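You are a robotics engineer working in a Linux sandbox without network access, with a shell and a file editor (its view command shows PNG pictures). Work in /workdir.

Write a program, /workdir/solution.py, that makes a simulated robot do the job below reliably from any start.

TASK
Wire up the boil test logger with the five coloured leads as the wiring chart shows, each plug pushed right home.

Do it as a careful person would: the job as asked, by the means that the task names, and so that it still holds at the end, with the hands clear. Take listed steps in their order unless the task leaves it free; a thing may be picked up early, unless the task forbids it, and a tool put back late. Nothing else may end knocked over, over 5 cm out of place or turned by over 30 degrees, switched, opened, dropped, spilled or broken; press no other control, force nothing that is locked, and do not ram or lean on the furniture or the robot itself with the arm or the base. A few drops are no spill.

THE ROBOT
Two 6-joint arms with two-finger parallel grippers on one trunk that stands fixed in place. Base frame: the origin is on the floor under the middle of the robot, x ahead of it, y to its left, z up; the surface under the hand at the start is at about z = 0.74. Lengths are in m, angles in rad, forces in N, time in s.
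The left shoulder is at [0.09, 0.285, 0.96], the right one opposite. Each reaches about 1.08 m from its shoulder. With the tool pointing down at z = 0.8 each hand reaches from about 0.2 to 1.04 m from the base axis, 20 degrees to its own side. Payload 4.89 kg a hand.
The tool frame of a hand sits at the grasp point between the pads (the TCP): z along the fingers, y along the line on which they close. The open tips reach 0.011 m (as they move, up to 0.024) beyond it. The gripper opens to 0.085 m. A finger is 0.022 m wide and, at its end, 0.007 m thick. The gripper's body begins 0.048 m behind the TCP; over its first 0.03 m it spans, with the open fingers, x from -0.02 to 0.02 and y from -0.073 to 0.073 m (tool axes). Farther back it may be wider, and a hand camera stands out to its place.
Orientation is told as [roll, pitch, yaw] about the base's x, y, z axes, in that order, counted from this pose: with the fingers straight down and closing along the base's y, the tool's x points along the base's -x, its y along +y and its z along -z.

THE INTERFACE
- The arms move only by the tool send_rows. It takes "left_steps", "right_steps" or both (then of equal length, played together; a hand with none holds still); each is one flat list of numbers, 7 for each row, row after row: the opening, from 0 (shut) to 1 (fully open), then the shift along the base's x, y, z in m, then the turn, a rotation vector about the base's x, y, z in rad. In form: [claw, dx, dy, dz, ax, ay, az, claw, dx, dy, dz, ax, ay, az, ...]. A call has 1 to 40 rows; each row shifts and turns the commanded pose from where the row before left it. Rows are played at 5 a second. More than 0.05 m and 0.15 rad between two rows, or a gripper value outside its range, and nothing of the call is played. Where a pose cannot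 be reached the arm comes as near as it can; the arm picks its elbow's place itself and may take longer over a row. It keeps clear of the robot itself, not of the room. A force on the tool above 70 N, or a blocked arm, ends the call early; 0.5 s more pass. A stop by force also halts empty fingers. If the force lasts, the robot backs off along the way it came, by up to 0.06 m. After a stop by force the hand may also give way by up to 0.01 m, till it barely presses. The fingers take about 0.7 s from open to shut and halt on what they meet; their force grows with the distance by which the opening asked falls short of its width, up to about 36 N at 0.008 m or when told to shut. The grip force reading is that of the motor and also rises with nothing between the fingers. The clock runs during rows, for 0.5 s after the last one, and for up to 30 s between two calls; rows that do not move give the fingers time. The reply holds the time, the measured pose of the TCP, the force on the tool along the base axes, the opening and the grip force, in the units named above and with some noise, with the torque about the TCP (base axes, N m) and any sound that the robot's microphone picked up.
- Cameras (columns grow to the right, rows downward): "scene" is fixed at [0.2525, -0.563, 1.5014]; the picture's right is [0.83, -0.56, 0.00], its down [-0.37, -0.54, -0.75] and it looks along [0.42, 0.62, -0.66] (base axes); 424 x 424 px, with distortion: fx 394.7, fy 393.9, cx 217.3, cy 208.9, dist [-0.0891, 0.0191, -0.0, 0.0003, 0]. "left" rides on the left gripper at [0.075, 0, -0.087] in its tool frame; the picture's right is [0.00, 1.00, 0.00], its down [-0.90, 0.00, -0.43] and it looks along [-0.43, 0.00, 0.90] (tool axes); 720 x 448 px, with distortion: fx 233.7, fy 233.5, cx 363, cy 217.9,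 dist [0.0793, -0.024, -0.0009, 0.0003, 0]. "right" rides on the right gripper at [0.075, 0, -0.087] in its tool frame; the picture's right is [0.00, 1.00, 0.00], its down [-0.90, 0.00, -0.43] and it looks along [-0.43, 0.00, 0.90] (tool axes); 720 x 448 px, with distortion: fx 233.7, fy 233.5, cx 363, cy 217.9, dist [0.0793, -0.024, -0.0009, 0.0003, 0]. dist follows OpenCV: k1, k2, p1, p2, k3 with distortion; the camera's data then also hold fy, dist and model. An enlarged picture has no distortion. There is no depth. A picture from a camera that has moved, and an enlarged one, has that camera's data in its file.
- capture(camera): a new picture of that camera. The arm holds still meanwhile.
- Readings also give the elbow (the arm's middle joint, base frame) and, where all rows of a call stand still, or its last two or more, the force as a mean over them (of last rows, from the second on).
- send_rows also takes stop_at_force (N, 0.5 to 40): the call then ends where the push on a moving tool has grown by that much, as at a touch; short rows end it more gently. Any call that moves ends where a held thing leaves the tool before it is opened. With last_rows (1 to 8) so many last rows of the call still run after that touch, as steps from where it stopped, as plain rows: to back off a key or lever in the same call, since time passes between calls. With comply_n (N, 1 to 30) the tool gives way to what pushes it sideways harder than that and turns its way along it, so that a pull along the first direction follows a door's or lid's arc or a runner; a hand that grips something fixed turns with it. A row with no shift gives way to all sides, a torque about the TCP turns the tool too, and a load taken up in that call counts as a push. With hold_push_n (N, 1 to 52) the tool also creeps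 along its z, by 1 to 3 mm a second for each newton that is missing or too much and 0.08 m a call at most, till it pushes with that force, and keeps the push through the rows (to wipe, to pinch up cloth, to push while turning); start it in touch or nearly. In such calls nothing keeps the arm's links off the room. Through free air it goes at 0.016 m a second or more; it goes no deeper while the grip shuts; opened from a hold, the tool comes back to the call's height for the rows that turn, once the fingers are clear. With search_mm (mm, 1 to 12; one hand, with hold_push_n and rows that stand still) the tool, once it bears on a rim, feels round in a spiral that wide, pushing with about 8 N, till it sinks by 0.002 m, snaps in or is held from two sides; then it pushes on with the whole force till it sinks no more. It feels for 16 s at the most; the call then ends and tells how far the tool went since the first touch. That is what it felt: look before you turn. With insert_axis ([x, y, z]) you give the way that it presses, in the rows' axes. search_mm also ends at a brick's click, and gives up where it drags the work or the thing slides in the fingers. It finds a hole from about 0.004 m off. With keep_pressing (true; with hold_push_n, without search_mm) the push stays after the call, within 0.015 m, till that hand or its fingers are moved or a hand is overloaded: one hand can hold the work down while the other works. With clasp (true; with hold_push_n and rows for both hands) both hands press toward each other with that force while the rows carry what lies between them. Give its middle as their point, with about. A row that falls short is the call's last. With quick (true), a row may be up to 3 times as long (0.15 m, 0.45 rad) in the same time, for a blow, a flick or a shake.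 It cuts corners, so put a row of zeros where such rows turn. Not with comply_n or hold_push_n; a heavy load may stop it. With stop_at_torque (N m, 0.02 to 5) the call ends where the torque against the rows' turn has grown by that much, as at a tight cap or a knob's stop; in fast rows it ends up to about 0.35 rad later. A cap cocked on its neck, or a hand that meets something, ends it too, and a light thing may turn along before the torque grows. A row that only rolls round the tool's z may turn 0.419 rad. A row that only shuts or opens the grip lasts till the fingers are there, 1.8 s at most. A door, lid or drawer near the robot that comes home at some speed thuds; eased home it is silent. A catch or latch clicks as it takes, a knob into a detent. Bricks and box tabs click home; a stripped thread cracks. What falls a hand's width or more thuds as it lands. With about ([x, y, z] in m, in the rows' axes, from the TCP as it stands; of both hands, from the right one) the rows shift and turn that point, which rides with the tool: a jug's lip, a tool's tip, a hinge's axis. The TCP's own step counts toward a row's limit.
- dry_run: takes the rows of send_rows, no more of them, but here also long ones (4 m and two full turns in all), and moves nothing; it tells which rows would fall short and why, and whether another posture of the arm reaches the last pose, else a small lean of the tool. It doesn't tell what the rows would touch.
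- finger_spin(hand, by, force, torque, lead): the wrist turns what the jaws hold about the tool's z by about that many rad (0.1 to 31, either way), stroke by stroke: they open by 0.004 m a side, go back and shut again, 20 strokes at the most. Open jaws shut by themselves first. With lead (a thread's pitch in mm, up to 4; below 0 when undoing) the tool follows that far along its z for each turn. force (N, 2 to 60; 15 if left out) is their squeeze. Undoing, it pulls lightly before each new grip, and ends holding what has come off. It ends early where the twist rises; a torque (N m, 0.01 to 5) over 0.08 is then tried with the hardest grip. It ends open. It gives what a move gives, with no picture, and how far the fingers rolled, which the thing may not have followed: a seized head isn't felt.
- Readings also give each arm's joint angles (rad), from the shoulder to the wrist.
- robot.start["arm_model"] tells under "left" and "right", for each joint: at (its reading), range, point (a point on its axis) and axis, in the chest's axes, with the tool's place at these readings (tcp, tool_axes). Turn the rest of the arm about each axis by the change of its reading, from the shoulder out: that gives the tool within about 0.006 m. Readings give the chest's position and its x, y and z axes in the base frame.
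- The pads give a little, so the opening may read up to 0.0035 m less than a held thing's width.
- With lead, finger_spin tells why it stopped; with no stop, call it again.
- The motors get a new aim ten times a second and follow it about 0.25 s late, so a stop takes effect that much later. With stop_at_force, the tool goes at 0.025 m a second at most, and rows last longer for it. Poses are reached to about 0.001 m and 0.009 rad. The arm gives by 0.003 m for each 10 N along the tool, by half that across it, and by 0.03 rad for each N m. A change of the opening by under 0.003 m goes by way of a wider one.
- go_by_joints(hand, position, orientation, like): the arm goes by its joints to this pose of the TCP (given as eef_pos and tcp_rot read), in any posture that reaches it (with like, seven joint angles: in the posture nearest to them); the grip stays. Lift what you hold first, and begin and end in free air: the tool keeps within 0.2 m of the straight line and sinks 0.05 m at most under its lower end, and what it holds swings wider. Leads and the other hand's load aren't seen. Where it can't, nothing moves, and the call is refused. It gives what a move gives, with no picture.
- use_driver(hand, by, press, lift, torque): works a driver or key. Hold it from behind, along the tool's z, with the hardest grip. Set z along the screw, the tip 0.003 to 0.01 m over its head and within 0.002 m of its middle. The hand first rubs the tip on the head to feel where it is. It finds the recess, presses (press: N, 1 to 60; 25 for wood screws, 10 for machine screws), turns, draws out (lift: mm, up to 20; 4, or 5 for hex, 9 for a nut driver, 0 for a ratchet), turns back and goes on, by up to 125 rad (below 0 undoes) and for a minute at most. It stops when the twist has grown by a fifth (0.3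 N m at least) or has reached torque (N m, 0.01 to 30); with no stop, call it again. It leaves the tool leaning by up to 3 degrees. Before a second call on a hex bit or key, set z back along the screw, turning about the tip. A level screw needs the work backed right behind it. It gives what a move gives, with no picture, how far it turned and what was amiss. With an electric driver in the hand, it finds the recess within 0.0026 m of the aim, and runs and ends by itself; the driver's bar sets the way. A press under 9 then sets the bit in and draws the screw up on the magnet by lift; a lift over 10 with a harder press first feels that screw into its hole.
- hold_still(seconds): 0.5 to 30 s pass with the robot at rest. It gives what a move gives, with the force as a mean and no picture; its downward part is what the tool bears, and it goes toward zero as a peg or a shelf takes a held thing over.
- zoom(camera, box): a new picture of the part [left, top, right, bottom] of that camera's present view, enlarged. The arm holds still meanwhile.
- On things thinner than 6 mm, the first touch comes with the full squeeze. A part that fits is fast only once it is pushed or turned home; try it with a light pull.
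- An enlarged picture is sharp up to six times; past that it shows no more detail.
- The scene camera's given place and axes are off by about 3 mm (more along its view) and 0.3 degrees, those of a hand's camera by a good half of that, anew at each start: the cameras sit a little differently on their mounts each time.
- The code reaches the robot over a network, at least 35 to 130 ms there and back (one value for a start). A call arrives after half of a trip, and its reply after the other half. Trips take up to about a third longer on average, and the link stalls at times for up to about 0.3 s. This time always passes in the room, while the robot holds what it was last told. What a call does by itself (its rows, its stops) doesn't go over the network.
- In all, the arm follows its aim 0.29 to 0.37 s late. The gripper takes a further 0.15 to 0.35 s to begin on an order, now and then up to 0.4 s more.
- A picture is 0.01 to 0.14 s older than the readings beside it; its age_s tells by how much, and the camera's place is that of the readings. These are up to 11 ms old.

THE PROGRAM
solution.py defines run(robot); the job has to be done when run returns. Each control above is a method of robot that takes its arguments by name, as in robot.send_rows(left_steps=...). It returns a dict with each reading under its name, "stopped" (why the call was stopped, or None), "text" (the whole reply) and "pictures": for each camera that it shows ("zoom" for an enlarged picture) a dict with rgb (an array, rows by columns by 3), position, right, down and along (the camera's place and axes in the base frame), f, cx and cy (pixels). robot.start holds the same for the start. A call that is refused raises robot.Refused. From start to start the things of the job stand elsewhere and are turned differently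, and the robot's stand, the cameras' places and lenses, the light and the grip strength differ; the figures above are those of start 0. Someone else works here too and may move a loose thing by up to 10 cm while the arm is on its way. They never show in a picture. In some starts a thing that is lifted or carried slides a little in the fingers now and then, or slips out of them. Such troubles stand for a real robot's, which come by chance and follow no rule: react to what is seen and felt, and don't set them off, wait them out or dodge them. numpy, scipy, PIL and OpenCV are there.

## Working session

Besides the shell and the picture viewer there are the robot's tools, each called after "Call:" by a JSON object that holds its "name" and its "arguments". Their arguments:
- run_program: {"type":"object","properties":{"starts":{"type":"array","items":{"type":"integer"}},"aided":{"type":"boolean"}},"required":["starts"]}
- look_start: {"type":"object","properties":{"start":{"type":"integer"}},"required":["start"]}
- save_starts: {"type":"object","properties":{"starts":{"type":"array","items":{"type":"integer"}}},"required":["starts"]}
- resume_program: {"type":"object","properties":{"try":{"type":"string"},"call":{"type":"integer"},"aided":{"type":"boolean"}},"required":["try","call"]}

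Start 0 reads:
time_s: 0.0
left_eef_pos: [0.5677, 0.3966, 1.0805]
left_tcp_rot: [0.0, 0.0, 0.0]
left_force: [1.2, -0.4, 0.6]
left_ft_torque: [-0.03, -0.01, 0.02]
left_gripper_width: 0.0853
left_gripper_force: 0.1
left_joint angles: [-0.22, 0.009, 0.0, 1.723, 1.73, 1.571, -0.22]
left_elbow: [0.0661, 0.413, 1.3859]
right_eef_pos: [0.5514, -0.099, 1.1342]
right_tcp_rot: [0.0, 0.0, 0.0]
right_force: [0.3, 1.1, 0.4]
right_ft_torque: [-0.04, 0.01, 0.01]
right_gripper_width: 0.0852
right_gripper_force: 0.0
right_joint angles: [0.347, 0.188, 0.0, 1.386, 1.574, 1.571, 0.349]
right_elbow: [0.1324, -0.3853, 1.3775]
chest position: [0.0001, 0.0, 0.9598]
chest axes: [[1.0, 0.0, 0.0], [0.0, 1.0, 0.0], [0.0, 0.0, 1.0]]
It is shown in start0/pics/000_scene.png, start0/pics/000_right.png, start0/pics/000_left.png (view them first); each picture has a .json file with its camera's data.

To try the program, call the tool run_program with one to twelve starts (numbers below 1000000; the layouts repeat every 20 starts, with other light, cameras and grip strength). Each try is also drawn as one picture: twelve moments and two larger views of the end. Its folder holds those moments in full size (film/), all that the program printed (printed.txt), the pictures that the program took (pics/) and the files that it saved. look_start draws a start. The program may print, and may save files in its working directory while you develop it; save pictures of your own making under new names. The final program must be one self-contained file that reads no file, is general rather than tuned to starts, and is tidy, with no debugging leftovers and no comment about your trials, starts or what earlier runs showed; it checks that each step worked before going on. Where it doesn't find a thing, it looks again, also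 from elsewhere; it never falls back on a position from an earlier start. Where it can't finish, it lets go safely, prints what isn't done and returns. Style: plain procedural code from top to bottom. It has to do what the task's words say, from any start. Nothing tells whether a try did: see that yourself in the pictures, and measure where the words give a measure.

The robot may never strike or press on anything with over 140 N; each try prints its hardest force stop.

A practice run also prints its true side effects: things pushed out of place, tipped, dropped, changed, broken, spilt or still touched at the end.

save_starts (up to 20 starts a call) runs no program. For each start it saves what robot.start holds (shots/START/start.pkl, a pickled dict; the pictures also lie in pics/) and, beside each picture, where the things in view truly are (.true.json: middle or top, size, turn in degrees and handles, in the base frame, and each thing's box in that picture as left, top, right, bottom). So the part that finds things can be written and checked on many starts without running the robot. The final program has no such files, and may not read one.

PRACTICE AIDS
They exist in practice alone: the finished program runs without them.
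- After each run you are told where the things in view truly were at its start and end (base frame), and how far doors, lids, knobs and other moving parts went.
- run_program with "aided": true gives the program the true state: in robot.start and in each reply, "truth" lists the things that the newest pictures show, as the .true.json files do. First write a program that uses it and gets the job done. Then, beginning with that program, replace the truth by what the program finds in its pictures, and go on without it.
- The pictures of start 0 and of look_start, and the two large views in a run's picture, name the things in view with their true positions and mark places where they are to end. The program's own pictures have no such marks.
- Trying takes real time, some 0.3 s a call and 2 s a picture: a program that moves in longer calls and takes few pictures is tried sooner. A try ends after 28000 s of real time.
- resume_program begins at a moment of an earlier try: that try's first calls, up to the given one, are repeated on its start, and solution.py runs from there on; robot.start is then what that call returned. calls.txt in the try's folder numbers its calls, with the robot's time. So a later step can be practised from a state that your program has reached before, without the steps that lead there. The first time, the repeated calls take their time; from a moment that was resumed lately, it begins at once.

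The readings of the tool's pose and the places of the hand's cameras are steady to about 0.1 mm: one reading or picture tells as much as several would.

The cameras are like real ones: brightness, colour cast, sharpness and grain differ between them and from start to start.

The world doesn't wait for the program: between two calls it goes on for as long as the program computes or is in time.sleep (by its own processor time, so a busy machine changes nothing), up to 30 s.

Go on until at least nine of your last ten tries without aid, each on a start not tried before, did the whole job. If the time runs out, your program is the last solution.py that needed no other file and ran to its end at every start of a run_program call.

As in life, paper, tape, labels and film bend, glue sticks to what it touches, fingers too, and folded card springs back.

```bash
cd /workdir; ls -laR . | head -50; cat start0/pics/*.json; nproc; free -g; python3 -V; pip list 2>/dev/null
```

```text
.:
total 16
drwxr-xr-x  4 agent agent 4096 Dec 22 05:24 .
drwxr-xr-x 22 root  root  4096 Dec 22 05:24 ..
drwxr-xr-x  2 agent agent 4096 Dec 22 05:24 pics
drwxr-xr-x  3 agent agent 4096 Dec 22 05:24 start0

./pics:
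total 8
drwxr-xr-x 2 agent agent 4096 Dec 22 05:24 .
drwxr-xr-x 4 agent agent 4096 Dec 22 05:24 ..

./start0:
total 12
drwxr-xr-x 3 agent agent 4096 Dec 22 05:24 .
drwxr-xr-x 4 agent agent 4096 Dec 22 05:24 ..
drwxr-xr-x 2 agent agent 4096 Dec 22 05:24 pics

./start0/pics:
total 992
drwxr-xr-x 2 agent agent   4096 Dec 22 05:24 .
drwxr-xr-x 3 agent agent   4096 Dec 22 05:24 ..
-rw-r--r-- 1 agent agent    271 Jan  1  1970 000_left.json
-rw-r--r-- 1 agent agent 374346 Jan  1  1970 000_left.png
-rw-r--r-- 1 agent agent    274 Jan  1  1970 000_right.json
-rw-r--r-- 1 agent agent 372714 Jan  1  1970 000_right.png
-rw-r--r-- 1 agent agent    273 Jan  1  1970 000_scene.json
-rw-r--r-- 1 agent agent 241836 Jan  1  1970 000_scene.png
{"position": [0.4934, 0.3968, 1.1687], "right": [0.0016, 1.0, 0.001], "down": [0.9025, -0.002, 0.4307], "along": [0.4307, 0.0002, -0.9025], "f": 233.7, "cx": 363.0, "cy": 217.9, "fy": 233.5, "dist": [0.0793, -0.024, -0.0009, 0.0003, 0], "model": "radial", "age_s": 0.053}{"position": [0.4774, -0.0992, 1.2208], "right": [0.0017, 1.0, 0.0011], "down": [0.9024, -0.0021, 0.4309], "along": [0.4309, 0.0003, -0.9024], "f": 233.7, "cx": 363.0, "cy": 217.9, "fy": 233.5, "dist": [0.0793, -0.024, -0.0009, 0.0003, 0], "model": "radial", "age_s": 0.048}{"position": [0.2525, -0.563, 1.5014], "right": [0.8266, -0.5627, 0.0], "down": [-0.3694, -0.5427, -0.7544], "along": [0.4245, 0.6236, -0.6565], "f": 394.7, "cx": 217.3, "cy": 208.9, "fy": 393.9, "dist": [-0.0891, 0.0191, -0.0, 0.0003, 0], "model": "radial", "age_s": 0.03}2
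               total        used        free      shared  buff/cache   available
Mem:               3           0           3           0           0           3
Swap:              0           0           0
Python 3.13.15
```

View /workdir/start0/pics/000_scene.png

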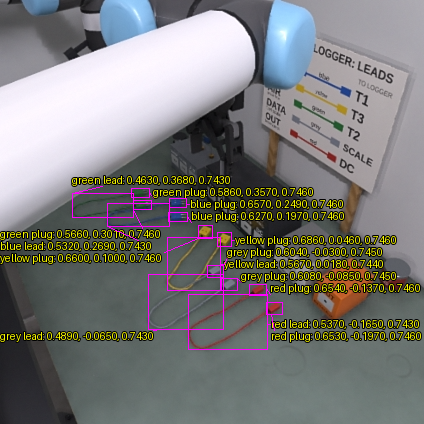

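View /workdir/start0/pics/000_right.png

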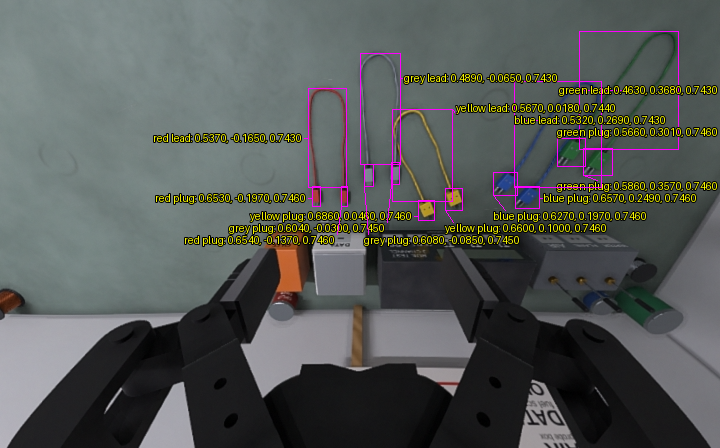

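View /workdir/start0/pics/000_left.png

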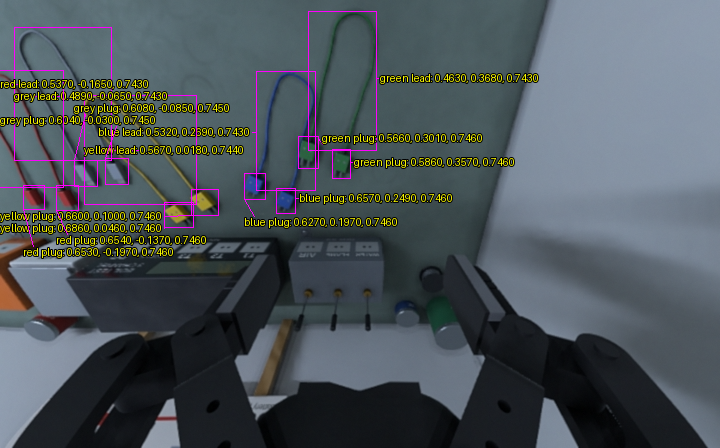

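Call:
{"name": "save_starts", "arguments": {"starts": [0,1,2,3,4,5,6,7,8,9,10,11,12,13,14,15,16,17,18,19]}}

```text
shots/0: start.pkl, pics/000_scene.true.json, pics/000_right.true.json, pics/000_left.true.json
shots/1: start.pkl, pics/000_scene.true.json, pics/000_right.true.json, pics/000_left.true.json
shots/2: start.pkl, pics/000_scene.true.json, pics/000_right.true.json, pics/000_left.true.json
shots/3: start.pkl, pics/000_scene.true.json, pics/000_right.true.json, pics/000_left.true.json
shots/4: start.pkl, pics/000_scene.true.json, pics/000_right.true.json, pics/000_left.true.json
shots/5: start.pkl, pics/000_scene.true.json, pics/000_right.true.json, pics/000_left.true.json
shots/6: start.pkl, pics/000_scene.true.json, pics/000_right.true.json, pics/000_left.true.json
shots/7: start.pkl, pics/000_scene.true.json, pics/000_right.true.json, pics/000_left.true.json
shots/8: start.pkl, pics/000_scene.true.json, pics/000_right.true.json, pics/000_left.true.json
shots/9: start.pkl, pics/000_scene.true.json, pics/000_right.true.json, pics/000_left.true.json
shots/10: start.pkl, pics/000_scene.true.json, pics/000_right.true.json, pics/000_left.true.json
shots/11: start.pkl, pics/000_scene.true.json, pics/000_right.true.json, pics/000_left.true.json
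shots/12: start.pkl, pics/000_scene.true.json, pics/000_right.true.json, pics/000_left.true.json
shots/13: start.pkl, pics/000_scene.true.json, pics/000_right.true.json, pics/000_left.true.json
shots/14: start.pkl, pics/000_scene.true.json, pics/000_right.true.json, pics/000_left.true.json
shots/15: start.pkl, pics/000_scene.true.json, pics/000_right.true.json, pics/000_left.true.json
shots/16: start.pkl, pics/000_scene.true.json, pics/000_right.true.json, pics/000_left.true.json
shots/17: start.pkl, pics/000_scene.true.json, pics/000_right.true.json, pics/000_left.true.json
shots/18: start.pkl, pics/000_scene.true.json, pics/000_right.true.json, pics/000_left.true.json
shots/19: start.pkl, pics/000_scene.true.json, pics/000_right.true.json, pics/000_left.true.json
```

Call:
{"name": "look_start", "arguments": {"start": 1}}

```text
time_s: 0.0
left_eef_pos: [0.5014, 0.3176, 1.0766]
left_tcp_rot: [0.0, 0.0, 0.0]
left_force: [-0.3, 1.2, 0.2]
left_ft_torque: [-0.04, 0.01, -0.03]
left_gripper_width: 0.0853
left_gripper_force: 0.1
left_joint angles: [-0.072, -0.127, 0.0, 1.861, 1.731, 1.571, -0.072]
left_elbow: [0.0075, 0.409, 1.3825]
right_eef_pos: [0.5356, -0.1655, 1.1157]
right_tcp_rot: [0.0, 0.0, 0.0]
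right_force: [0.3, -0.5, 0.3]
right_ft_torque: [-0.01, -0.02, 0.0]
right_gripper_width: 0.0853
right_gripper_force: 0.1
right_joint angles: [0.241, 0.073, 0.0, 1.564, 1.637, 1.571, 0.241]
right_elbow: [0.0897, -0.4072, 1.384]
chest position: [0.0001, 0.0002, 0.9599]
chest axes: [[1.0, 0.0, 0.0], [0.0, 1.0, 0.0], [0.0, 0.0, 1.0]]
pictures: runs/002_start1/pics/000_scene.png, runs/002_start1/pics/000_right.png, runs/002_start1/pics/000_left.png
```

```bash
cd /workdir; ls shots/0 shots/0/pics; cat shots/0/pics/000_right.true.json | python3 -m json.tool --compact | head -c 8000; echo; python3 -c "
import pickle
d=pickle.load(open('shots/0/start.pkl','rb'))
for k,v in d.items():
    if k!='pictures': print(k, ':', v)
print({k:{kk:(vv if kk!='rgb' else vv.shape) for kk,vv in v.items()} for k,v in d['pictures'].items()})
"; python3 -c "
import cv2, scipy, numpy, PIL; print(cv2.__version__, scipy.__version__, numpy.__version__, PIL.__version__)"; fc-list | head; find / -name "*.ttf" 2>/dev/null | head
```

```text
shots/0:
pics
start.pkl

shots/0/pics:
000_left.json
000_left.png
000_left.true.json
000_right.json
000_right.png
000_right.true.json
000_scene.json
000_scene.png
000_scene.true.json
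{"time_s":0.0,"things":[{"name":"green lead","centre":[0.463,0.368,0.743],"corners":[[0.385,0.372,0.742],[0.544,0.309,0.746],[0.563,0.365,0.746],[0.401,0.411,0.742]],"top_z":0.747,"box":[579,31,678,149]},{"name":"green plug","centre":[0.586,0.357,0.746],"size":[0.025,0.013,0.052],"yaw":-109.0,"tilt":90,"foot_top_z":[0.74,0.753],"box":[583,148,612,175]},{"name":"green plug","centre":[0.566,0.301,0.746],"size":[0.025,0.013,0.052],"yaw":-109.0,"tilt":90,"foot_top_z":[0.74,0.753],"box":[557,138,585,166]},{"name":"blue lead","centre":[0.532,0.269,0.743],"corners":[[0.455,0.275,0.742],[0.606,0.208,0.746],[0.636,0.261,0.746],[0.474,0.317,0.742]],"top_z":0.747,"box":[514,81,601,187]},{"name":"blue plug","centre":[0.657,0.249,0.746],"size":[0.025,0.013,0.052],"yaw":-120.0,"tilt":90,"foot_top_z":[0.74,0.753],"box":[515,186,539,208]},{"name":"blue plug","centre":[0.627,0.197,0.746],"size":[0.025,0.013,0.052],"yaw":-120.0,"tilt":90,"foot_top_z":[0.74,0.753],"box":[493,172,517,195]},{"name":"yellow lead","centre":[0.567,0.018,0.744],"corners":[[0.49,0.003,0.747],[0.511,-0.035,0.745],[0.665,0.035,0.747],[0.639,0.089,0.746]],"top_z":0.748,"box":[392,109,452,201]},{"name":"yellow plug","centre":[0.66,0.1,0.746],"size":[0.025,0.013,0.052],"yaw":-64.0,"tilt":90,"foot_top_z":[0.74,0.753],"box":[445,188,462,210]},{"name":"yellow plug","centre":[0.686,0.046,0.746],"size":[0.025,0.013,0.052],"yaw":-63.0,"tilt":90,"foot_top_z":[0.74,0.753],"box":[418,200,434,220]},{"name":"grey lead","centre":[0.489,-0.065,0.743],"corners":[[0.413,-0.052,0.742],[0.416,-0.094,0.742],[0.588,-0.086,0.745],[0.584,-0.031,0.746]],"top_z":0.746,"box":[360,53,400,164]},{"name":"grey plug","centre":[0.604,-0.03,0.745],"size":[0.017,0.01,0.045],"yaw":-88.0,"tilt":88,"foot_top_z":[0.74,0.751],"box":[391,162,399,184]},{"name":"grey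 plug","centre":[0.608,-0.085,0.745],"size":[0.017,0.01,0.045],"yaw":-86.0,"tilt":90,"foot_top_z":[0.74,0.75],"box":[364,164,373,186]},{"name":"red lead","centre":[0.537,-0.165,0.743],"corners":[[0.46,-0.183,0.742],[0.633,-0.197,0.746],[0.634,-0.137,0.746],[0.463,-0.14,0.742]],"top_z":0.747,"box":[308,88,346,187]},{"name":"red plug","centre":[0.654,-0.137,0.746],"size":[0.013,0.013,0.046],"yaw":-91.0,"tilt":90,"foot_top_z":[0.74,0.753],"box":[341,186,347,206]},{"name":"red plug","centre":[0.653,-0.197,0.746],"size":[0.013,0.013,0.046],"yaw":-91.0,"tilt":90,"foot_top_z":[0.74,0.753],"box":[312,186,320,206]}]}

stopped : None
text : time_s: 0.0
left_eef_pos: [0.5677, 0.3966, 1.0805]
left_tcp_rot: [0.0, 0.0, 0.0]
left_force: [1.2, -0.4, 0.6]
left_ft_torque: [-0.03, -0.01, 0.02]
left_gripper_width: 0.0853
left_gripper_force: 0.1
left_joint angles: [-0.22, 0.009, 0.0, 1.723, 1.73, 1.571, -0.22]
left_elbow: [0.0661, 0.413, 1.3859]
right_eef_pos: [0.5514, -0.099, 1.1342]
right_tcp_rot: [0.0, 0.0, 0.0]
right_force: [0.3, 1.1, 0.4]
right_ft_torque: [-0.04, 0.01, 0.01]
right_gripper_width: 0.0852
right_gripper_force: 0.0
right_joint angles: [0.347, 0.188, 0.0, 1.386, 1.574, 1.571, 0.349]
right_elbow: [0.1324, -0.3853, 1.3775]
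chest position: [0.0001, 0.0, 0.9598]
chest axes: [[1.0, 0.0, 0.0], [0.0, 1.0, 0.0], [0.0, 0.0, 1.0]]
time_s : 0.0
left_eef_pos : [0.5677, 0.3966, 1.0805]
left_tcp_rot : [0.0, 0.0, 0.0]
left_force : [1.2, -0.4, 0.6]
left_ft_torque : [-0.03, -0.01, 0.02]
left_gripper_width : 0.0853
left_gripper_force : 0.1
left_joint angles : [-0.22, 0.009, 0.0, 1.723, 1.73, 1.571, -0.22]
left_elbow : [0.0661, 0.413, 1.3859]
right_eef_pos : [0.5514, -0.099, 1.1342]
right_tcp_rot : [0.0, 0.0, 0.0]
right_force : [0.3, 1.1, 0.4]
right_ft_torque : [-0.04, 0.01, 0.01]
right_gripper_width : 0.0852
right_gripper_force : 0.0
right_joint angles : [0.347, 0.188, 0.0, 1.386, 1.574, 1.571, 0.349]
right_elbow : [0.1324, -0.3853, 1.3775]
chest position : [0.0001, 0.0, 0.9598]
chest axes : [[1.0, 0.0, 0.0], [0.0, 1.0, 0.0], [0.0, 0.0, 1.0]]
arm_model : {'left': {'at': [-0.22078, 0.00785, 0.0, 1.72264, 1.73049, 1.5708, -0.22078], 'range': [[-2.96706, 2.96706], [-1.65806, 1.95477], [0.0, 0.0], [0.03491, 2.86234], [-1.15192, 4.76475], [-2.96706, 2.96706], [-3.05433, 3.05433]], 'point': [[0.06, 0.42, 0.0], [0.0902, 0.2853, 0.0], [0.0902, 0.2853, 0.0], [0.0648, 0.4139, 0.425], [0.4424, 0.4986, 0.3626], [0.4702, 0.3747, 0.3626], [0.5678, 0.3966, 0.2626]], 'axis': [[0.0, 0.0, -1.0], [-0.2189, 0.9757, 0.0], [0.0, 0.0, 0.0], [-0.2189, 0.9757, 0.0], [0.2189, -0.9757, 0.0], [0.9757, 0.2189, -0.0001], [0.0001, 0.0001, 1.0]], 'slides': [False, False, False, False, False, False, False], 'tcp': [0.5678, 0.3966, 0.1206], 'tool_axes': [[-1.0, 0.0, 0.0001], [0.0, 1.0, -0.0001], [-0.0001, -0.0001, -1.0]]}, 'right': {'at': [0.34802, 0.18815, 0.0, 1.38614, 1.57446, 1.57045, 0.34819], 'range': [[-2.96706, 2.96706], [-1.65806, 1.95477], [0.0, 0.0], [0.03491, 2.86234], [-1.15192, 4.76475], [-2.96706, 2.96706], [-3.05433, 3.05433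]], 'point': [[0.06, -0.42, 0.0], [0.0129, -0.2903, 0.0], [0.0129, -0.2903, 0.0], [0.1323, -0.3863, 0.4175], [0.5008, -0.2526, 0.4161], [0.4575, -0.1332, 0.4161], [0.5515, -0.0991, 0.3162]], 'axis': [[0.0, 0.0, 1.0], [-0.3411, 0.94, 0.0], [0.0, 0.0, 0.0], [-0.3411, 0.94, 0.0], [0.3411, -0.94, 0.0], [-0.94, -0.3411, -0.0002], [0.0, 0.0003, -1.0]], 'slides': [False, False, False, False, False, False, False], 'tcp': [0.5515, -0.099, 0.1741], 'tool_axes': [[-1.0, 0.0001, 0.0], [0.0001, 1.0, 0.0003], [0.0, 0.0003, -1.0]]}}
{'scene': {'position': array([ 0.2525, -0.563 ,  1.5014]), 'right': array([ 0.8266, -0.5627,  0.    ]), 'down': array([-0.3694, -0.5427, -0.7544]), 'along': array([ 0.4245,  0.6236, -0.6565]), 'f': 394.7, 'cx': 217.3, 'cy': 208.9, 'fy': 393.9, 'dist': array([-0.0891,  0.0191, -0.    ,  0.0003,  0.    ]), 'model': 'radial', 'age_s': 0.03, 'rgb': (424, 424, 3)}, 'right': {'position': array([ 0.4774, -0.0992,  1.2208]), 'right': array([0.0017, 1.    , 0.0011]), 'down': array([ 0.9024, -0.0021,  0.4309]), 'along': array([ 4.309e-01,  3.000e-04, -9.024e-01]), 'f': 233.7, 'cx': 363.0, 'cy': 217.9, 'fy': 233.5, 'dist': array([ 0.0793, -0.024 , -0.0009,  0.0003,  0.    ]), 'model': 'radial', 'age_s': 0.048, 'rgb': (448, 720, 3)}, 'left': {'position': array([0.4934, 0.3968, 1.1687]), 'right': array([0.0016, 1.    , 0.001 ]), 'down': array([ 0.9025, -0.002 ,  0.4307]), 'along': array([ 4.307e-01,  2.000e-04, -9.025e-01]), 'f': 233.7, 'cx': 363.0, 'cy': 217.9, 'fy': 233.5, 'dist': array([ 0.0793, -0.024 , -0.0009,  0.0003,  0.    ]), 'model': 'radial', 'age_s': 0.053, 'rgb': (448, 720, 3)}}
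4.12.0 1.16.1 2.3.5 12.3.0
```

```bash
cd /workdir; mkdir -p v; cat > mont.py <<'E'
import sys, cv2, numpy as np
def mont(files, out, cols, scale=1.0, labels=None):
    ims=[cv2.imread(f) if isinstance(f,str) else f for f in files]
    ims=[cv2.resize(i,None,fx=scale,fy=scale,interpolation=cv2.INTER_AREA if scale<1 else cv2.INTER_CUBIC) for i in ims]
    h=max(i.shape[0] for i in ims); w=max(i.shape[1] for i in ims)
    rows=(len(ims)+cols-1)//cols
    M=np.zeros((rows*h,cols*w,3),np.uint8)
    for k,i in enumerate(ims):
        r,c=divmod(k,cols); M[r*h:r*h+i.shape[0],c*w:c*w+i.shape[1]]=i
        if labels: cv2.putText(M,str(labels[k]),(c*w+4,r*h+16),0,0.55,(0,255,255),1)
    cv2.imwrite(out,M)
if __name__=='__main__':
    mont(sys.argv[4:],sys.argv[1],int(sys.argv[2]),float(sys.argv[3]),[f.split('/')[-1][:-4] for f in sys.argv[4:]])
E
python3 -c "
from mont import *
mont([f'shots/{i}/pics/000_scene.png' for i in range(0,12)],'v/a.png',4,1,list(range(12)))
mont([f'shots/{i}/pics/000_scene.png' for i in range(12,20)],'v/b.png',4,1,list(range(12,20)))
"
```

```text
(no output)
```

View /workdir/v/a.png

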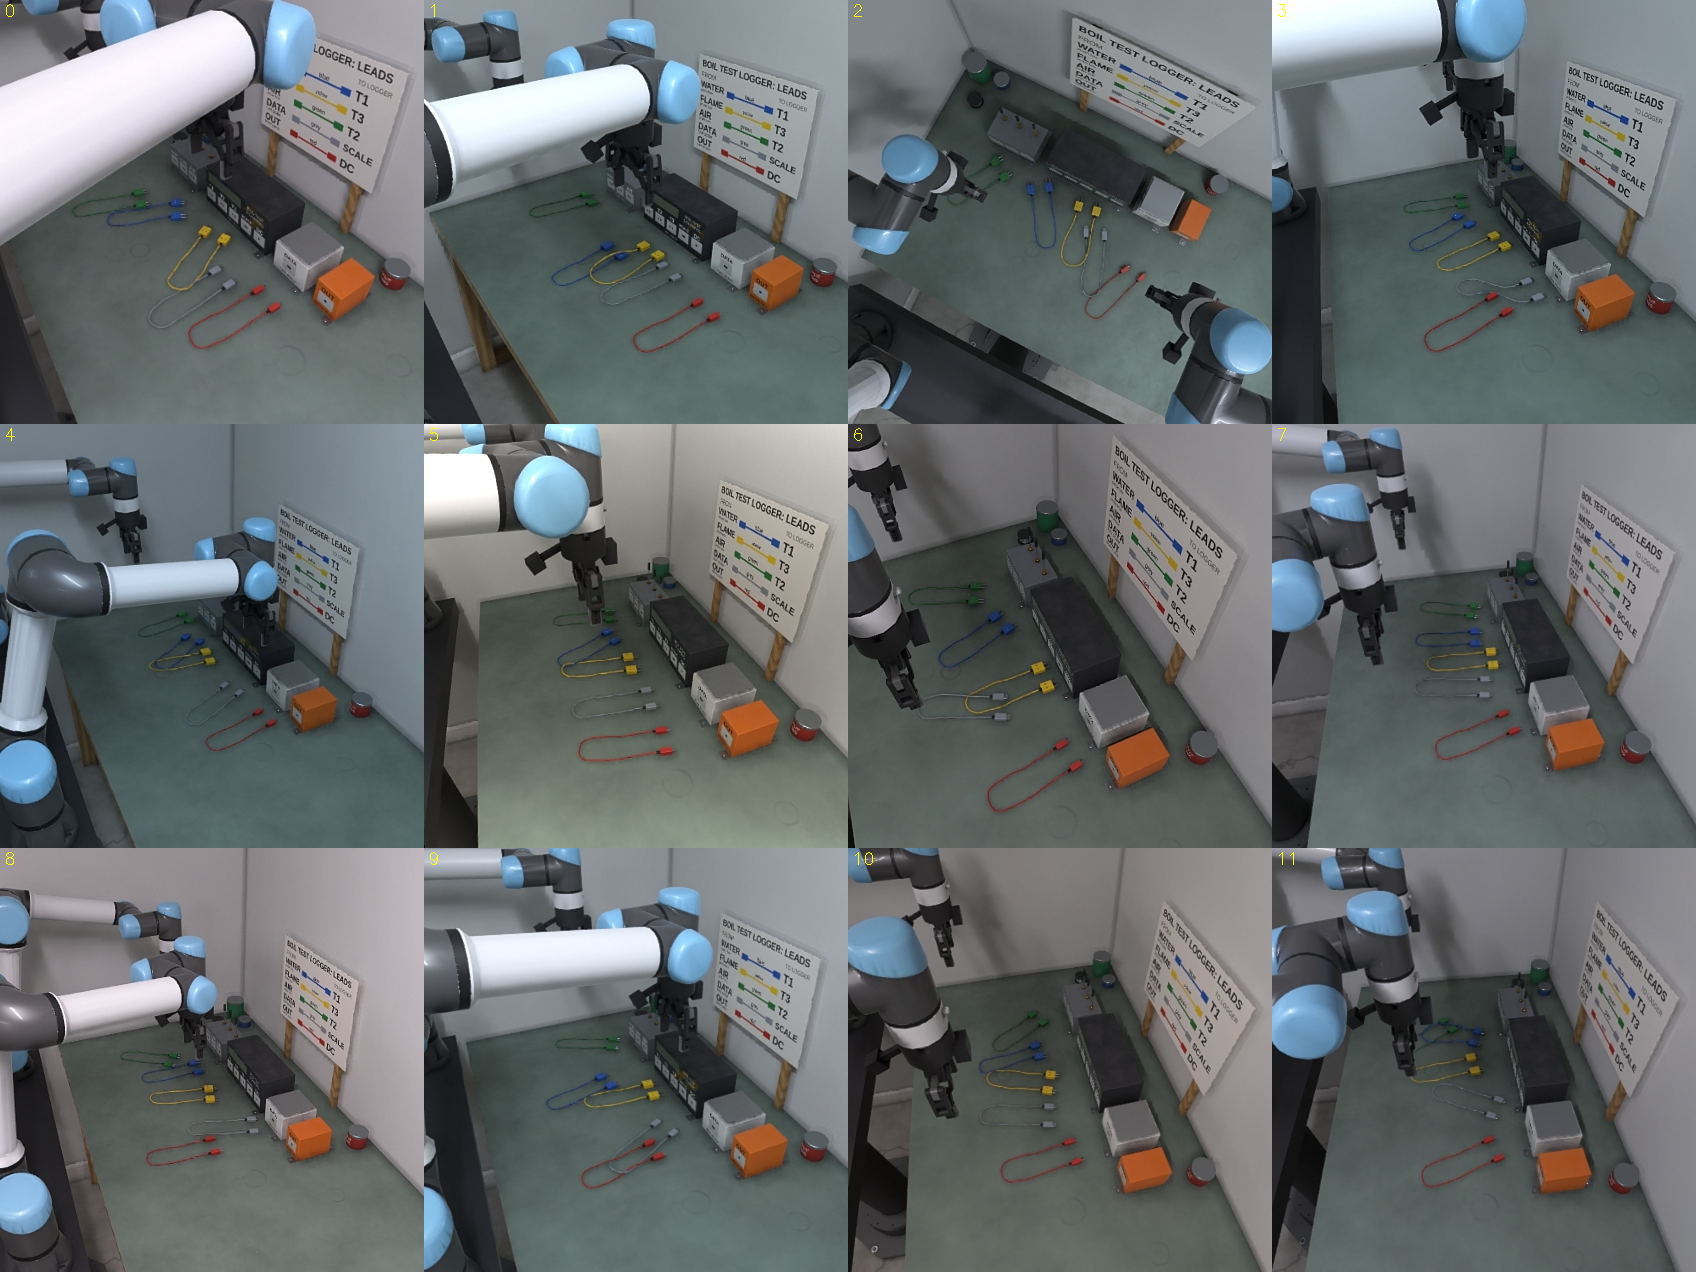

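View /workdir/v/b.png

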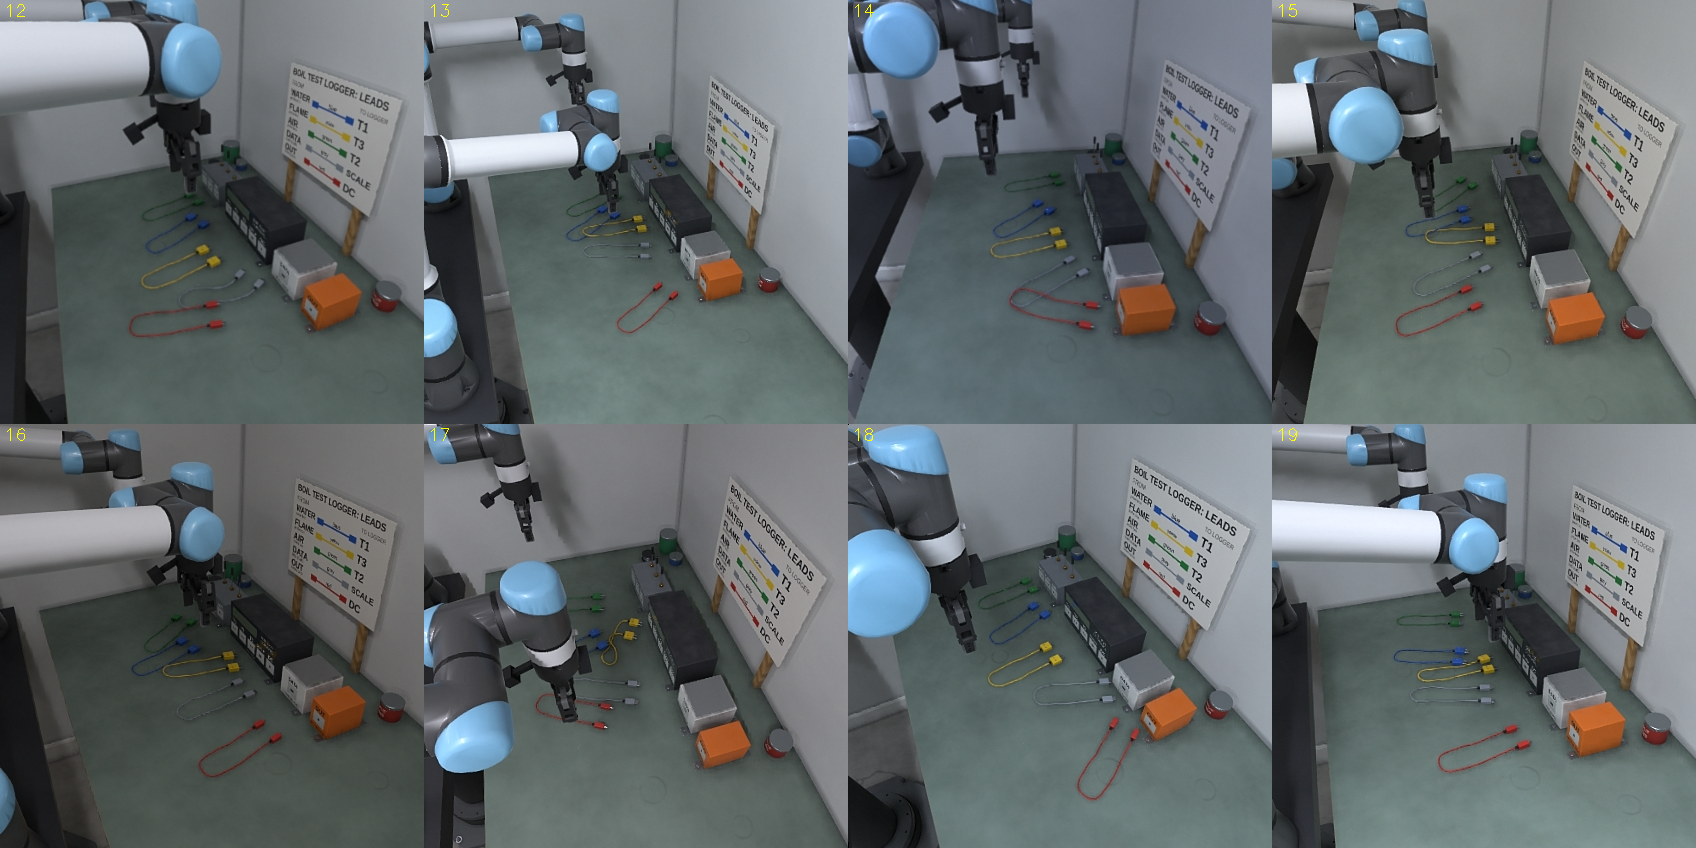

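```bash
cd /workdir; python3 -c "
import json
for s in range(20):
    seen={}
    for c in ['scene','left','right']:
        for t in json.load(open(f'shots/{s}/pics/000_{c}.true.json'))['things']:
            if 'plug' in t['name'] or 'lead' not in t['name']:
                seen[(t['name'],tuple(t['centre']))]=t
    print(s, ' | '.join(f\"{k[0].split()[0][:3]} {k[1][0]:.3f} {k[1][1]:.3f} {k[1][2]:.3f} y{t['yaw']:.0f} t{t.get('tilt')}\" for k,t in sorted(seen.items())))
"
python3 -c "
from mont import *
mont([f'shots/{i}/pics/000_right.png' for i in range(0,12)],'v/a.png',3,0.85,list(range(12)))
"
```

```text
0 blu 0.627 0.197 0.746 y-120 t90 | blu 0.657 0.249 0.746 y-120 t90 | gre 0.566 0.301 0.746 y-109 t90 | gre 0.586 0.357 0.746 y-109 t90 | gre 0.604 -0.030 0.745 y-88 t88 | gre 0.608 -0.085 0.745 y-86 t90 | red 0.653 -0.197 0.746 y-91 t90 | red 0.654 -0.137 0.746 y-91 t90 | yel 0.660 0.100 0.746 y-64 t90 | yel 0.686 0.046 0.746 y-63 t90
1 blu 0.665 0.148 0.746 y-83 t90 | blu 0.672 0.089 0.746 y-83 t90 | gre 0.752 0.381 0.746 y-100 t90 | gre 0.763 0.441 0.746 y-100 t90 | gre 0.735 -0.071 0.745 y-93 t90 | gre 0.738 -0.011 0.745 y-93 t90 | red 0.716 -0.238 0.746 y-91 t90 | red 0.717 -0.178 0.746 y-91 t90 | yel 0.749 0.089 0.746 y-84 t90 | yel 0.756 0.029 0.746 y-84 t90
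2 blu 0.706 0.190 0.746 y-55 t90 | blu 0.740 0.141 0.746 y-55 t90 | gre 0.704 0.285 0.746 y-122 t90 | gre 0.736 0.336 0.746 y-122 t90 | gre 0.661 -0.037 0.745 y-64 t90 | gre 0.680 -0.095 0.745 y-64 t90 | red 0.612 -0.204 0.746 y-118 t90 | red 0.613 -0.263 0.746 y-109 t90 | yel 0.730 0.024 0.746 y-79 t90 | yel 0.741 -0.035 0.746 y-79 t90
3 blu 0.602 0.250 0.746 y-69 t90 | blu 0.624 0.193 0.746 y-69 t90 | gre 0.638 0.310 0.746 y-100 t90 | gre 0.649 0.369 0.746 y-100 t90 | gre 0.677 -0.103 0.745 y-88 t90 | gre 0.679 -0.163 0.745 y-88 t90 | red 0.574 -0.118 0.746 y-76 t90 | red 0.588 -0.176 0.746 y-76 t90 | yel 0.674 0.109 0.746 y-79 t90 | yel 0.685 0.050 0.746 y-79 t90
4 blu 0.685 0.256 0.746 y-59 t90 | blu 0.719 0.206 0.746 y-59 t90 | gre 0.736 0.414 0.746 y-82 t90 | gre 0.744 0.354 0.746 y-82 t90 | gre 0.685 -0.059 0.745 y-66 t90 | gre 0.709 -0.114 0.745 y-66 t90 | red 0.717 -0.221 0.746 y-81 t90 | red 0.727 -0.280 0.746 y-81 t90 | tin 0.995 -0.350 0.766 y-104 t0 | yel 0.702 0.079 0.746 y-99 t90 | yel 0.713 0.137 0.747 y-96 t90
5 blu 0.657 0.217 0.746 y-68 t90 | blu 0.669 0.158 0.746 y-68 t90 | gre 0.688 0.285 0.746 y-101 t90 | gre 0.700 0.344 0.746 y-101 t90 | gre 0.674 -0.143 0.745 y-99 t90 | gre 0.683 -0.083 0.745 y-99 t90 | red 0.656 -0.284 0.746 y-102 t90 | red 0.669 -0.225 0.746 y-102 t90 | yel 0.674 0.007 0.746 y-103 t90 | yel 0.684 0.067 0.746 y-100 t90
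6 blu 0.746 0.217 0.746 y-71 t90 | blu 0.765 0.160 0.746 y-71 t90 | gre 0.708 0.297 0.746 y-112 t90 | gre 0.731 0.353 0.746 y-112 t90 | gre 0.662 -0.086 0.745 y-113 t90 | gre 0.674 -0.032 0.745 y-114 t90 | red 0.767 -0.208 0.746 y-81 t90 | red 0.776 -0.267 0.746 y-81 t90 | yel 0.797 -0.054 0.746 y-90 t90 | yel 0.797 0.006 0.746 y-91 t90
7 blu 0.795 0.175 0.746 y-100 t90 | blu 0.805 0.234 0.746 y-100 t90 | gre 0.807 0.323 0.746 y-114 t90 | gre 0.831 0.378 0.746 y-114 t90 | gre 0.778 -0.042 0.745 y-103 t90 | gre 0.792 0.016 0.745 y-103 t90 | red 0.812 -0.117 0.746 y-77 t90 | red 0.826 -0.175 0.746 y-77 t90 | yel 0.830 0.065 0.746 y-96 t90 | yel 0.837 0.125 0.746 y-96 t90
8 blu 0.688 0.240 0.746 y-93 t90 | blu 0.691 0.300 0.746 y-93 t90 | gre 0.604 0.326 0.746 y-126 t90 | gre 0.639 0.374 0.746 y-126 t90 | gre 0.731 -0.134 0.745 y-108 t90 | gre 0.750 -0.077 0.745 y-108 t90 | red 0.586 -0.176 0.746 y-96 t90 | red 0.592 -0.116 0.746 y-96 t90 | yel 0.669 0.069 0.746 y-107 t90 | yel 0.686 0.127 0.746 y-107 t90
9 blu 0.566 0.185 0.746 y-76 t90 | blu 0.578 0.127 0.746 y-79 t90 | gre 0.657 0.337 0.746 y-117 t90 | gre 0.684 0.390 0.746 y-117 t90 | gre 0.629 -0.083 0.745 y-68 t90 | gre 0.654 -0.138 0.745 y-66 t90 | red 0.578 -0.203 0.747 y-88 t89 | red 0.579 -0.149 0.746 y-82 t90 | yel 0.678 0.030 0.746 y-97 t90 | yel 0.685 0.090 0.746 y-97 t90
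10 blu 0.702 0.189 0.746 y-78 t90 | blu 0.707 0.139 0.746 y-89 t90 | gre 0.716 0.342 0.746 y-56 t90 | gre 0.748 0.291 0.746 y-56 t90 | gre 0.687 -0.115 0.745 y-104 t90 | gre 0.701 -0.057 0.745 y-104 t90 | red 0.734 -0.181 0.746 y-84 t90 | red 0.740 -0.241 0.746 y-84 t90 | yel 0.710 -0.002 0.746 y-110 t90 | yel 0.730 0.054 0.746 y-110 t90
11 blu 0.678 0.191 0.746 y-112 t90 | blu 0.700 0.246 0.746 y-112 t90 | gre 0.580 0.321 0.746 y-58 t90 | gre 0.612 0.270 0.746 y-58 t90 | gre 0.699 -0.108 0.745 y-119 t90 | gre 0.728 -0.056 0.745 y-119 t90 | red 0.682 -0.186 0.746 y-72 t90 | red 0.700 -0.243 0.746 y-72 t90 | yel 0.665 0.124 0.746 y-83 t90 | yel 0.672 0.065 0.746 y-83 t90
12 blu 0.677 0.240 0.746 y-67 t90 | blu 0.701 0.185 0.746 y-67 t90 | gre 0.720 0.375 0.746 y-78 t90 | gre 0.732 0.316 0.746 y-78 t90 | gre 0.707 -0.064 0.745 y-59 t90 | gre 0.737 -0.116 0.745 y-59 t90 | red 0.583 -0.192 0.746 y-103 t90 | red 0.597 -0.134 0.746 y-103 t90 | yel 0.653 0.068 0.746 y-80 t90 | yel 0.663 0.009 0.746 y-80 t90
13 blu 0.625 0.255 0.746 y-57 t90 | blu 0.657 0.205 0.747 y-57 t90 | gre 0.676 0.374 0.746 y-69 t90 | gre 0.698 0.317 0.746 y-69 t90 | gre 0.683 -0.050 0.745 y-110 t90 | gre 0.703 0.007 0.745 y-110 t90 | red 0.673 -0.199 0.746 y-58 t90 | red 0.705 -0.250 0.746 y-58 t90 | yel 0.725 0.096 0.746 y-96 t90 | yel 0.730 0.155 0.746 y-95 t90
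14 blu 0.633 0.185 0.746 y-52 t90 | blu 0.670 0.138 0.746 y-52 t90 | gre 0.710 0.369 0.746 y-80 t90 | gre 0.721 0.310 0.746 y-80 t90 | gre 0.704 -0.098 0.745 y-61 t90 | gre 0.732 -0.151 0.745 y-64 t90 | red 0.710 -0.314 0.746 y-111 t90 | red 0.736 -0.261 0.746 y-108 t90 | yel 0.680 0.027 0.746 y-81 t90 | yel 0.690 -0.032 0.746 y-81 t90
15 blu 0.649 0.230 0.746 y-75 t90 | blu 0.651 0.174 0.746 y-76 t90 | gre 0.666 0.406 0.746 y-51 t90 | gre 0.703 0.359 0.746 y-51 t90 | gre 0.657 0.013 0.745 y-72 t90 | gre 0.675 -0.044 0.745 y-72 t90 | red 0.612 -0.105 0.746 y-74 t90 | red 0.628 -0.163 0.746 y-74 t90 | yel 0.714 0.062 0.746 y-100 t90 | yel 0.723 0.121 0.746 y-98 t90
16 blu 0.631 0.190 0.746 y-73 t90 | blu 0.649 0.132 0.746 y-73 t90 | gre 0.667 0.331 0.746 y-55 t90 | gre 0.701 0.282 0.746 y-55 t90 | gre 0.697 -0.065 0.745 y-84 t90 | gre 0.703 -0.124 0.745 y-84 t90 | red 0.669 -0.237 0.746 y-77 t90 | red 0.683 -0.296 0.746 y-77 t90 | yel 0.718 -0.002 0.746 y-102 t90 | yel 0.731 0.056 0.746 y-102 t90
17 blu 0.608 0.166 0.746 y-76 t90 | blu 0.623 0.108 0.746 y-76 t90 | gre 0.635 0.274 0.746 y-103 t90 | gre 0.649 0.332 0.746 y-103 t90 | gre 0.656 -0.112 0.745 y-112 t90 | gre 0.678 -0.056 0.745 y-112 t90 | red 0.557 -0.162 0.746 y-119 t90 | red 0.585 -0.110 0.746 y-119 t90 | yel 0.717 0.123 0.746 y-121 t90 | yel 0.747 0.174 0.746 y-121 t90
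18 blu 0.813 0.250 0.746 y-72 t90 | blu 0.831 0.193 0.746 y-72 t90 | gre 0.840 0.391 0.746 y-85 t90 | gre 0.846 0.331 0.746 y-85 t90 | gre 0.847 -0.188 0.745 y-112 t90 | gre 0.869 -0.132 0.745 y-112 t90 | red 0.824 -0.259 0.746 y-59 t90 | red 0.855 -0.310 0.746 y-59 t90 | yel 0.776 0.059 0.746 y-85 t90 | yel 0.781 -0.001 0.746 y-85 t90
19 blu 0.582 0.104 0.746 y-112 t90 | blu 0.605 0.159 0.746 y-112 t90 | gre 0.636 0.327 0.746 y-109 t90 | gre 0.655 0.384 0.746 y-109 t90 | gre 0.602 -0.091 0.745 y-112 t90 | gre 0.617 -0.035 0.745 y-106 t90 | red 0.625 -0.214 0.746 y-83 t90 | red 0.632 -0.274 0.746 y-83 t90 | yel 0.656 0.041 0.746 y-91 t90 | yel 0.661 0.095 0.746 y-78 t90
```

View /workdir/v/a.png

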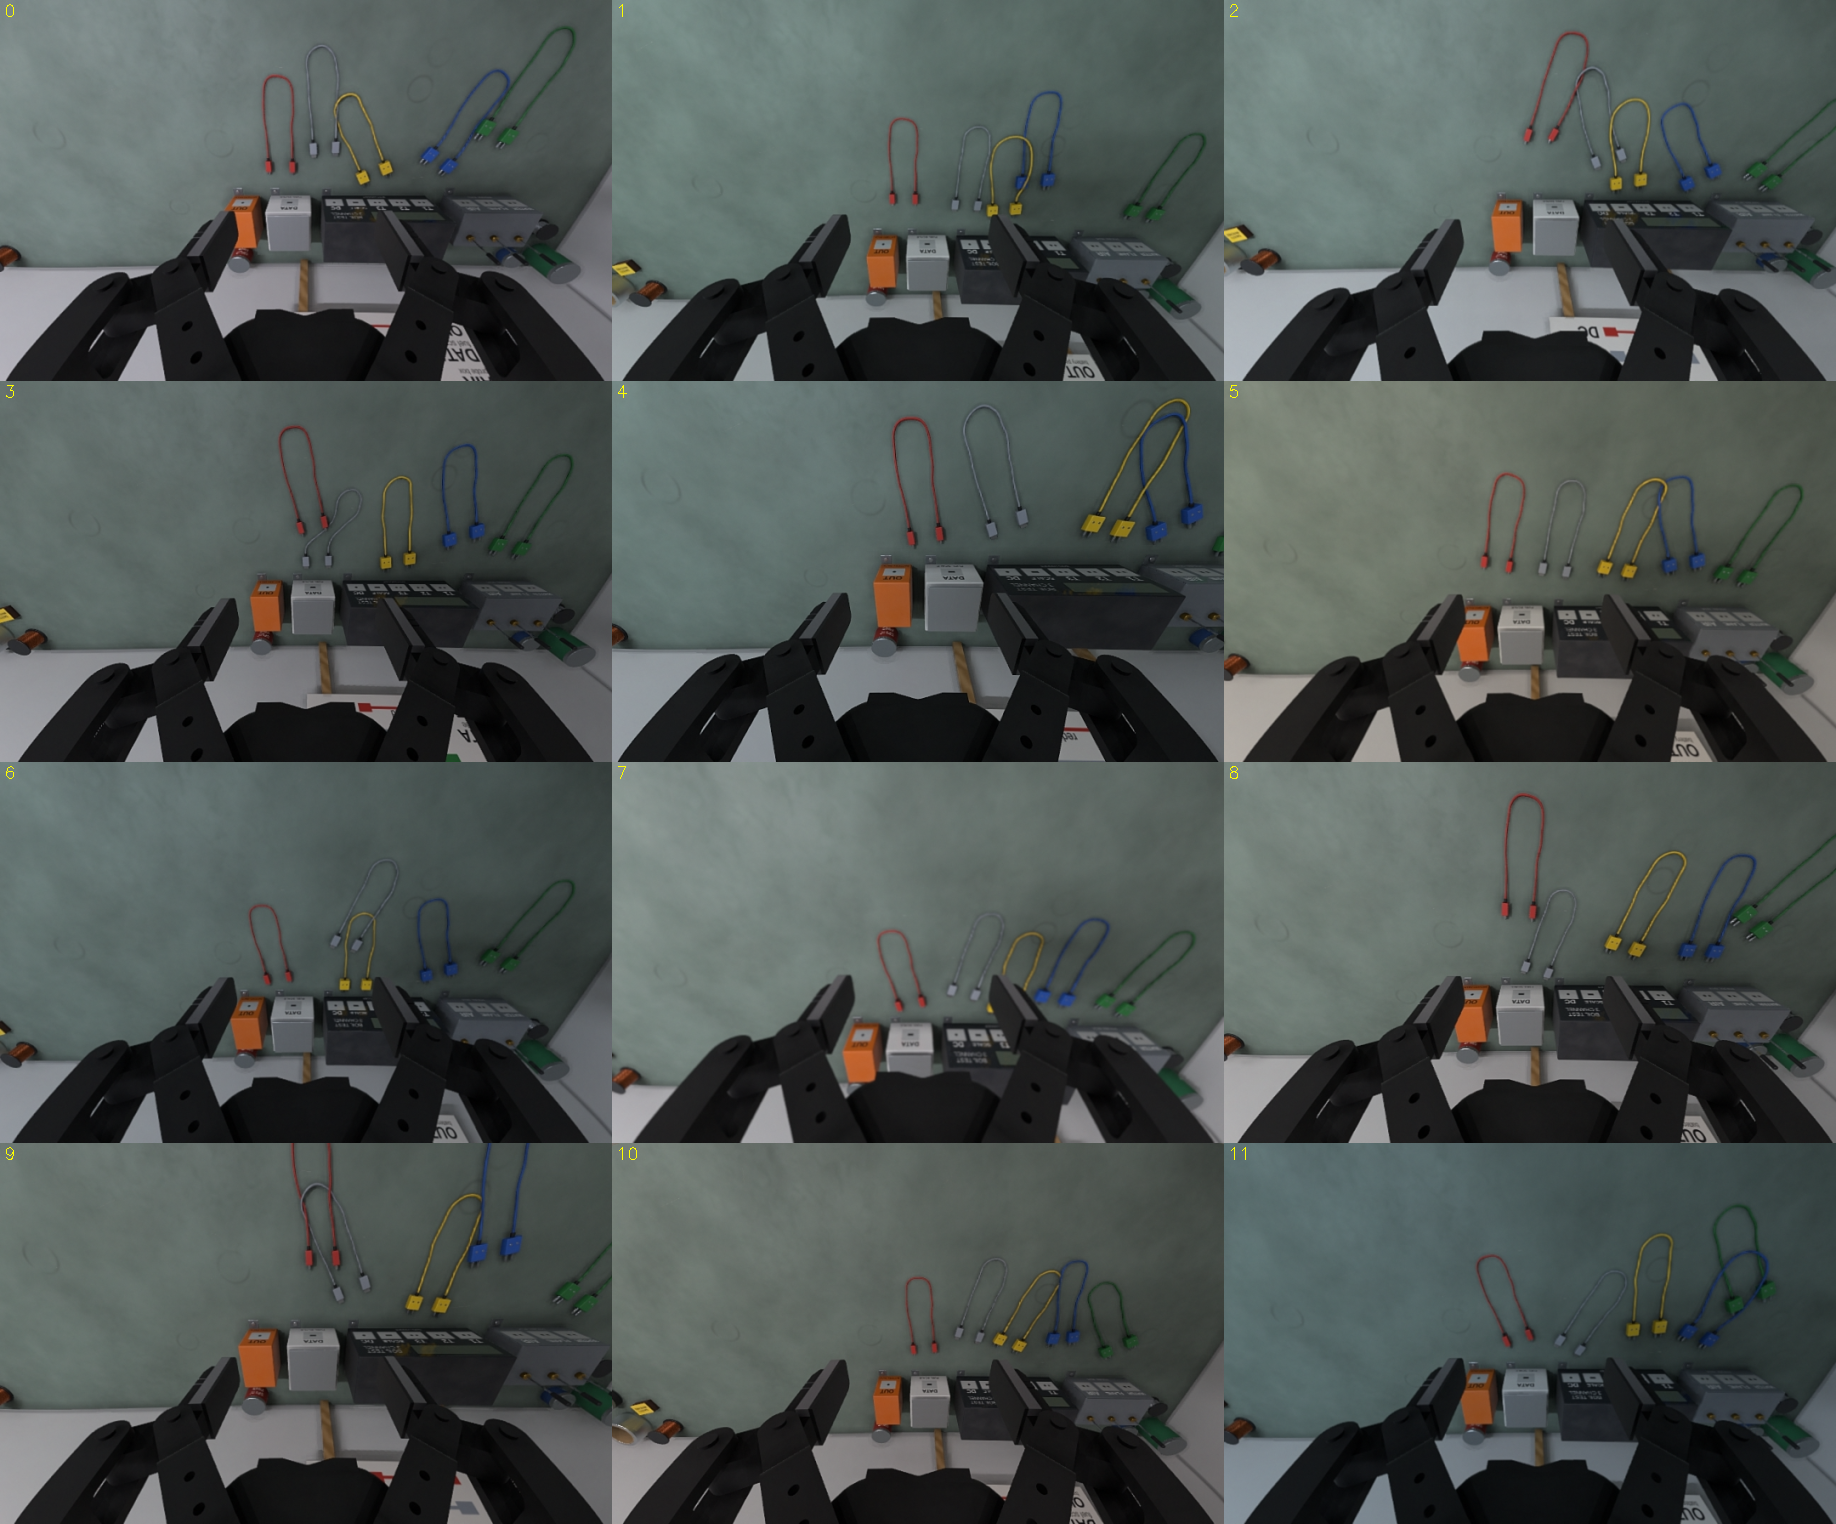

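```bash
cd /workdir; cat > lib0.py <<'E'
import numpy as np, cv2, pickle
from scipy.spatial.transform import Rotation as Rot
R0=np.diag([-1.,1,-1])
def rot(rpy): return Rot.from_euler('xyz',rpy).as_matrix()@R0
S={}
def init(robot):
    S['r']=robot; S['last']=robot.start
    for h in ('left','right'):
        S[h]=dict(p=np.array(robot.start[h+'_eef_pos']),R=rot(robot.start[h+'_tcp_rot']),g=1.0)
def rows_to(h,p=None,R=None,g=None,step=0.04,turn=0.13,n=None):
    s=S[h]
    p=s['p'] if p is None else np.array(p,float); R=s['R'] if R is None else R; g=s['g'] if g is None else g
    d=p-s['p']; rv=Rot.from_matrix(R@s['R'].T).as_rotvec()
    n=n or max(1,int(np.ceil(max(np.linalg.norm(d)/step,np.linalg.norm(rv)/turn))))
    s.update(p=p,R=R,g=g)
    return [[g,*(d/n),*(rv/n)] for _ in range(n)]
def send(h,rows,**k):
    for i in range(0,len(rows),40):
        r=S['r'].send_rows(**{h+'_steps':[float(v) for row in rows[i:i+40] for v in row]},**k)
        S['last']=r
        if r['stopped']: 
            print('STOP',r['stopped']); 
            S[h]['p']=np.array(r[h+'_eef_pos']); S[h]['R']=rot(r[h+'_tcp_rot'])
            break
    return r
def move(h,p=None,R=None,g=None,step=0.04,turn=0.13,n=None,**k):
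    return send(h,rows_to(h,p,R,g,step,turn,n),**k)
E
cat lib0.py > solution.py; cat >> solution.py <<'E'
def run(robot):
    init(robot)
    r=move('right',[0.55,-0.15,0.95],rot([0,-0.5,0]))
    print(r['text']); print(r.keys(), r['pictures'].keys())
    r=move('left',[0.60,0.33,0.95],rot([0,-0.5,0]))
    r=robot.capture(camera='right'); print(r['text'],r.keys())
    robot.capture(camera='left')
    r=robot.zoom(camera='scene',box=[250,20,424,200]); print(r['text'],{k:(v if k!='rgb' else v.shape) for k,v in r['pictures']['zoom'].items()})
    move('right',[0.68,-0.15,0.85],rot([0,-0.8,0]))
    move('left',[0.68,0.33,0.85],rot([0,-0.8,0]))
    robot.capture(camera='right')
    robot.capture(camera='left')
    for b in ([270,120,450,232],[450,120,630,232],[300,60,420,135]):
        r=robot.zoom(camera='right',box=b); print(r['text'],{k:(v if k!='rgb' else v.shape) for k,v in r['pictures']['zoom'].items()})
    move('right',[0.55,-0.15,0.95],rot([0,-0.5,0]))
    move('left',[0.68,0.12,0.85],rot([0,-0.8,0]))
    robot.capture(camera='left')
E
```

```text
(no output)
```

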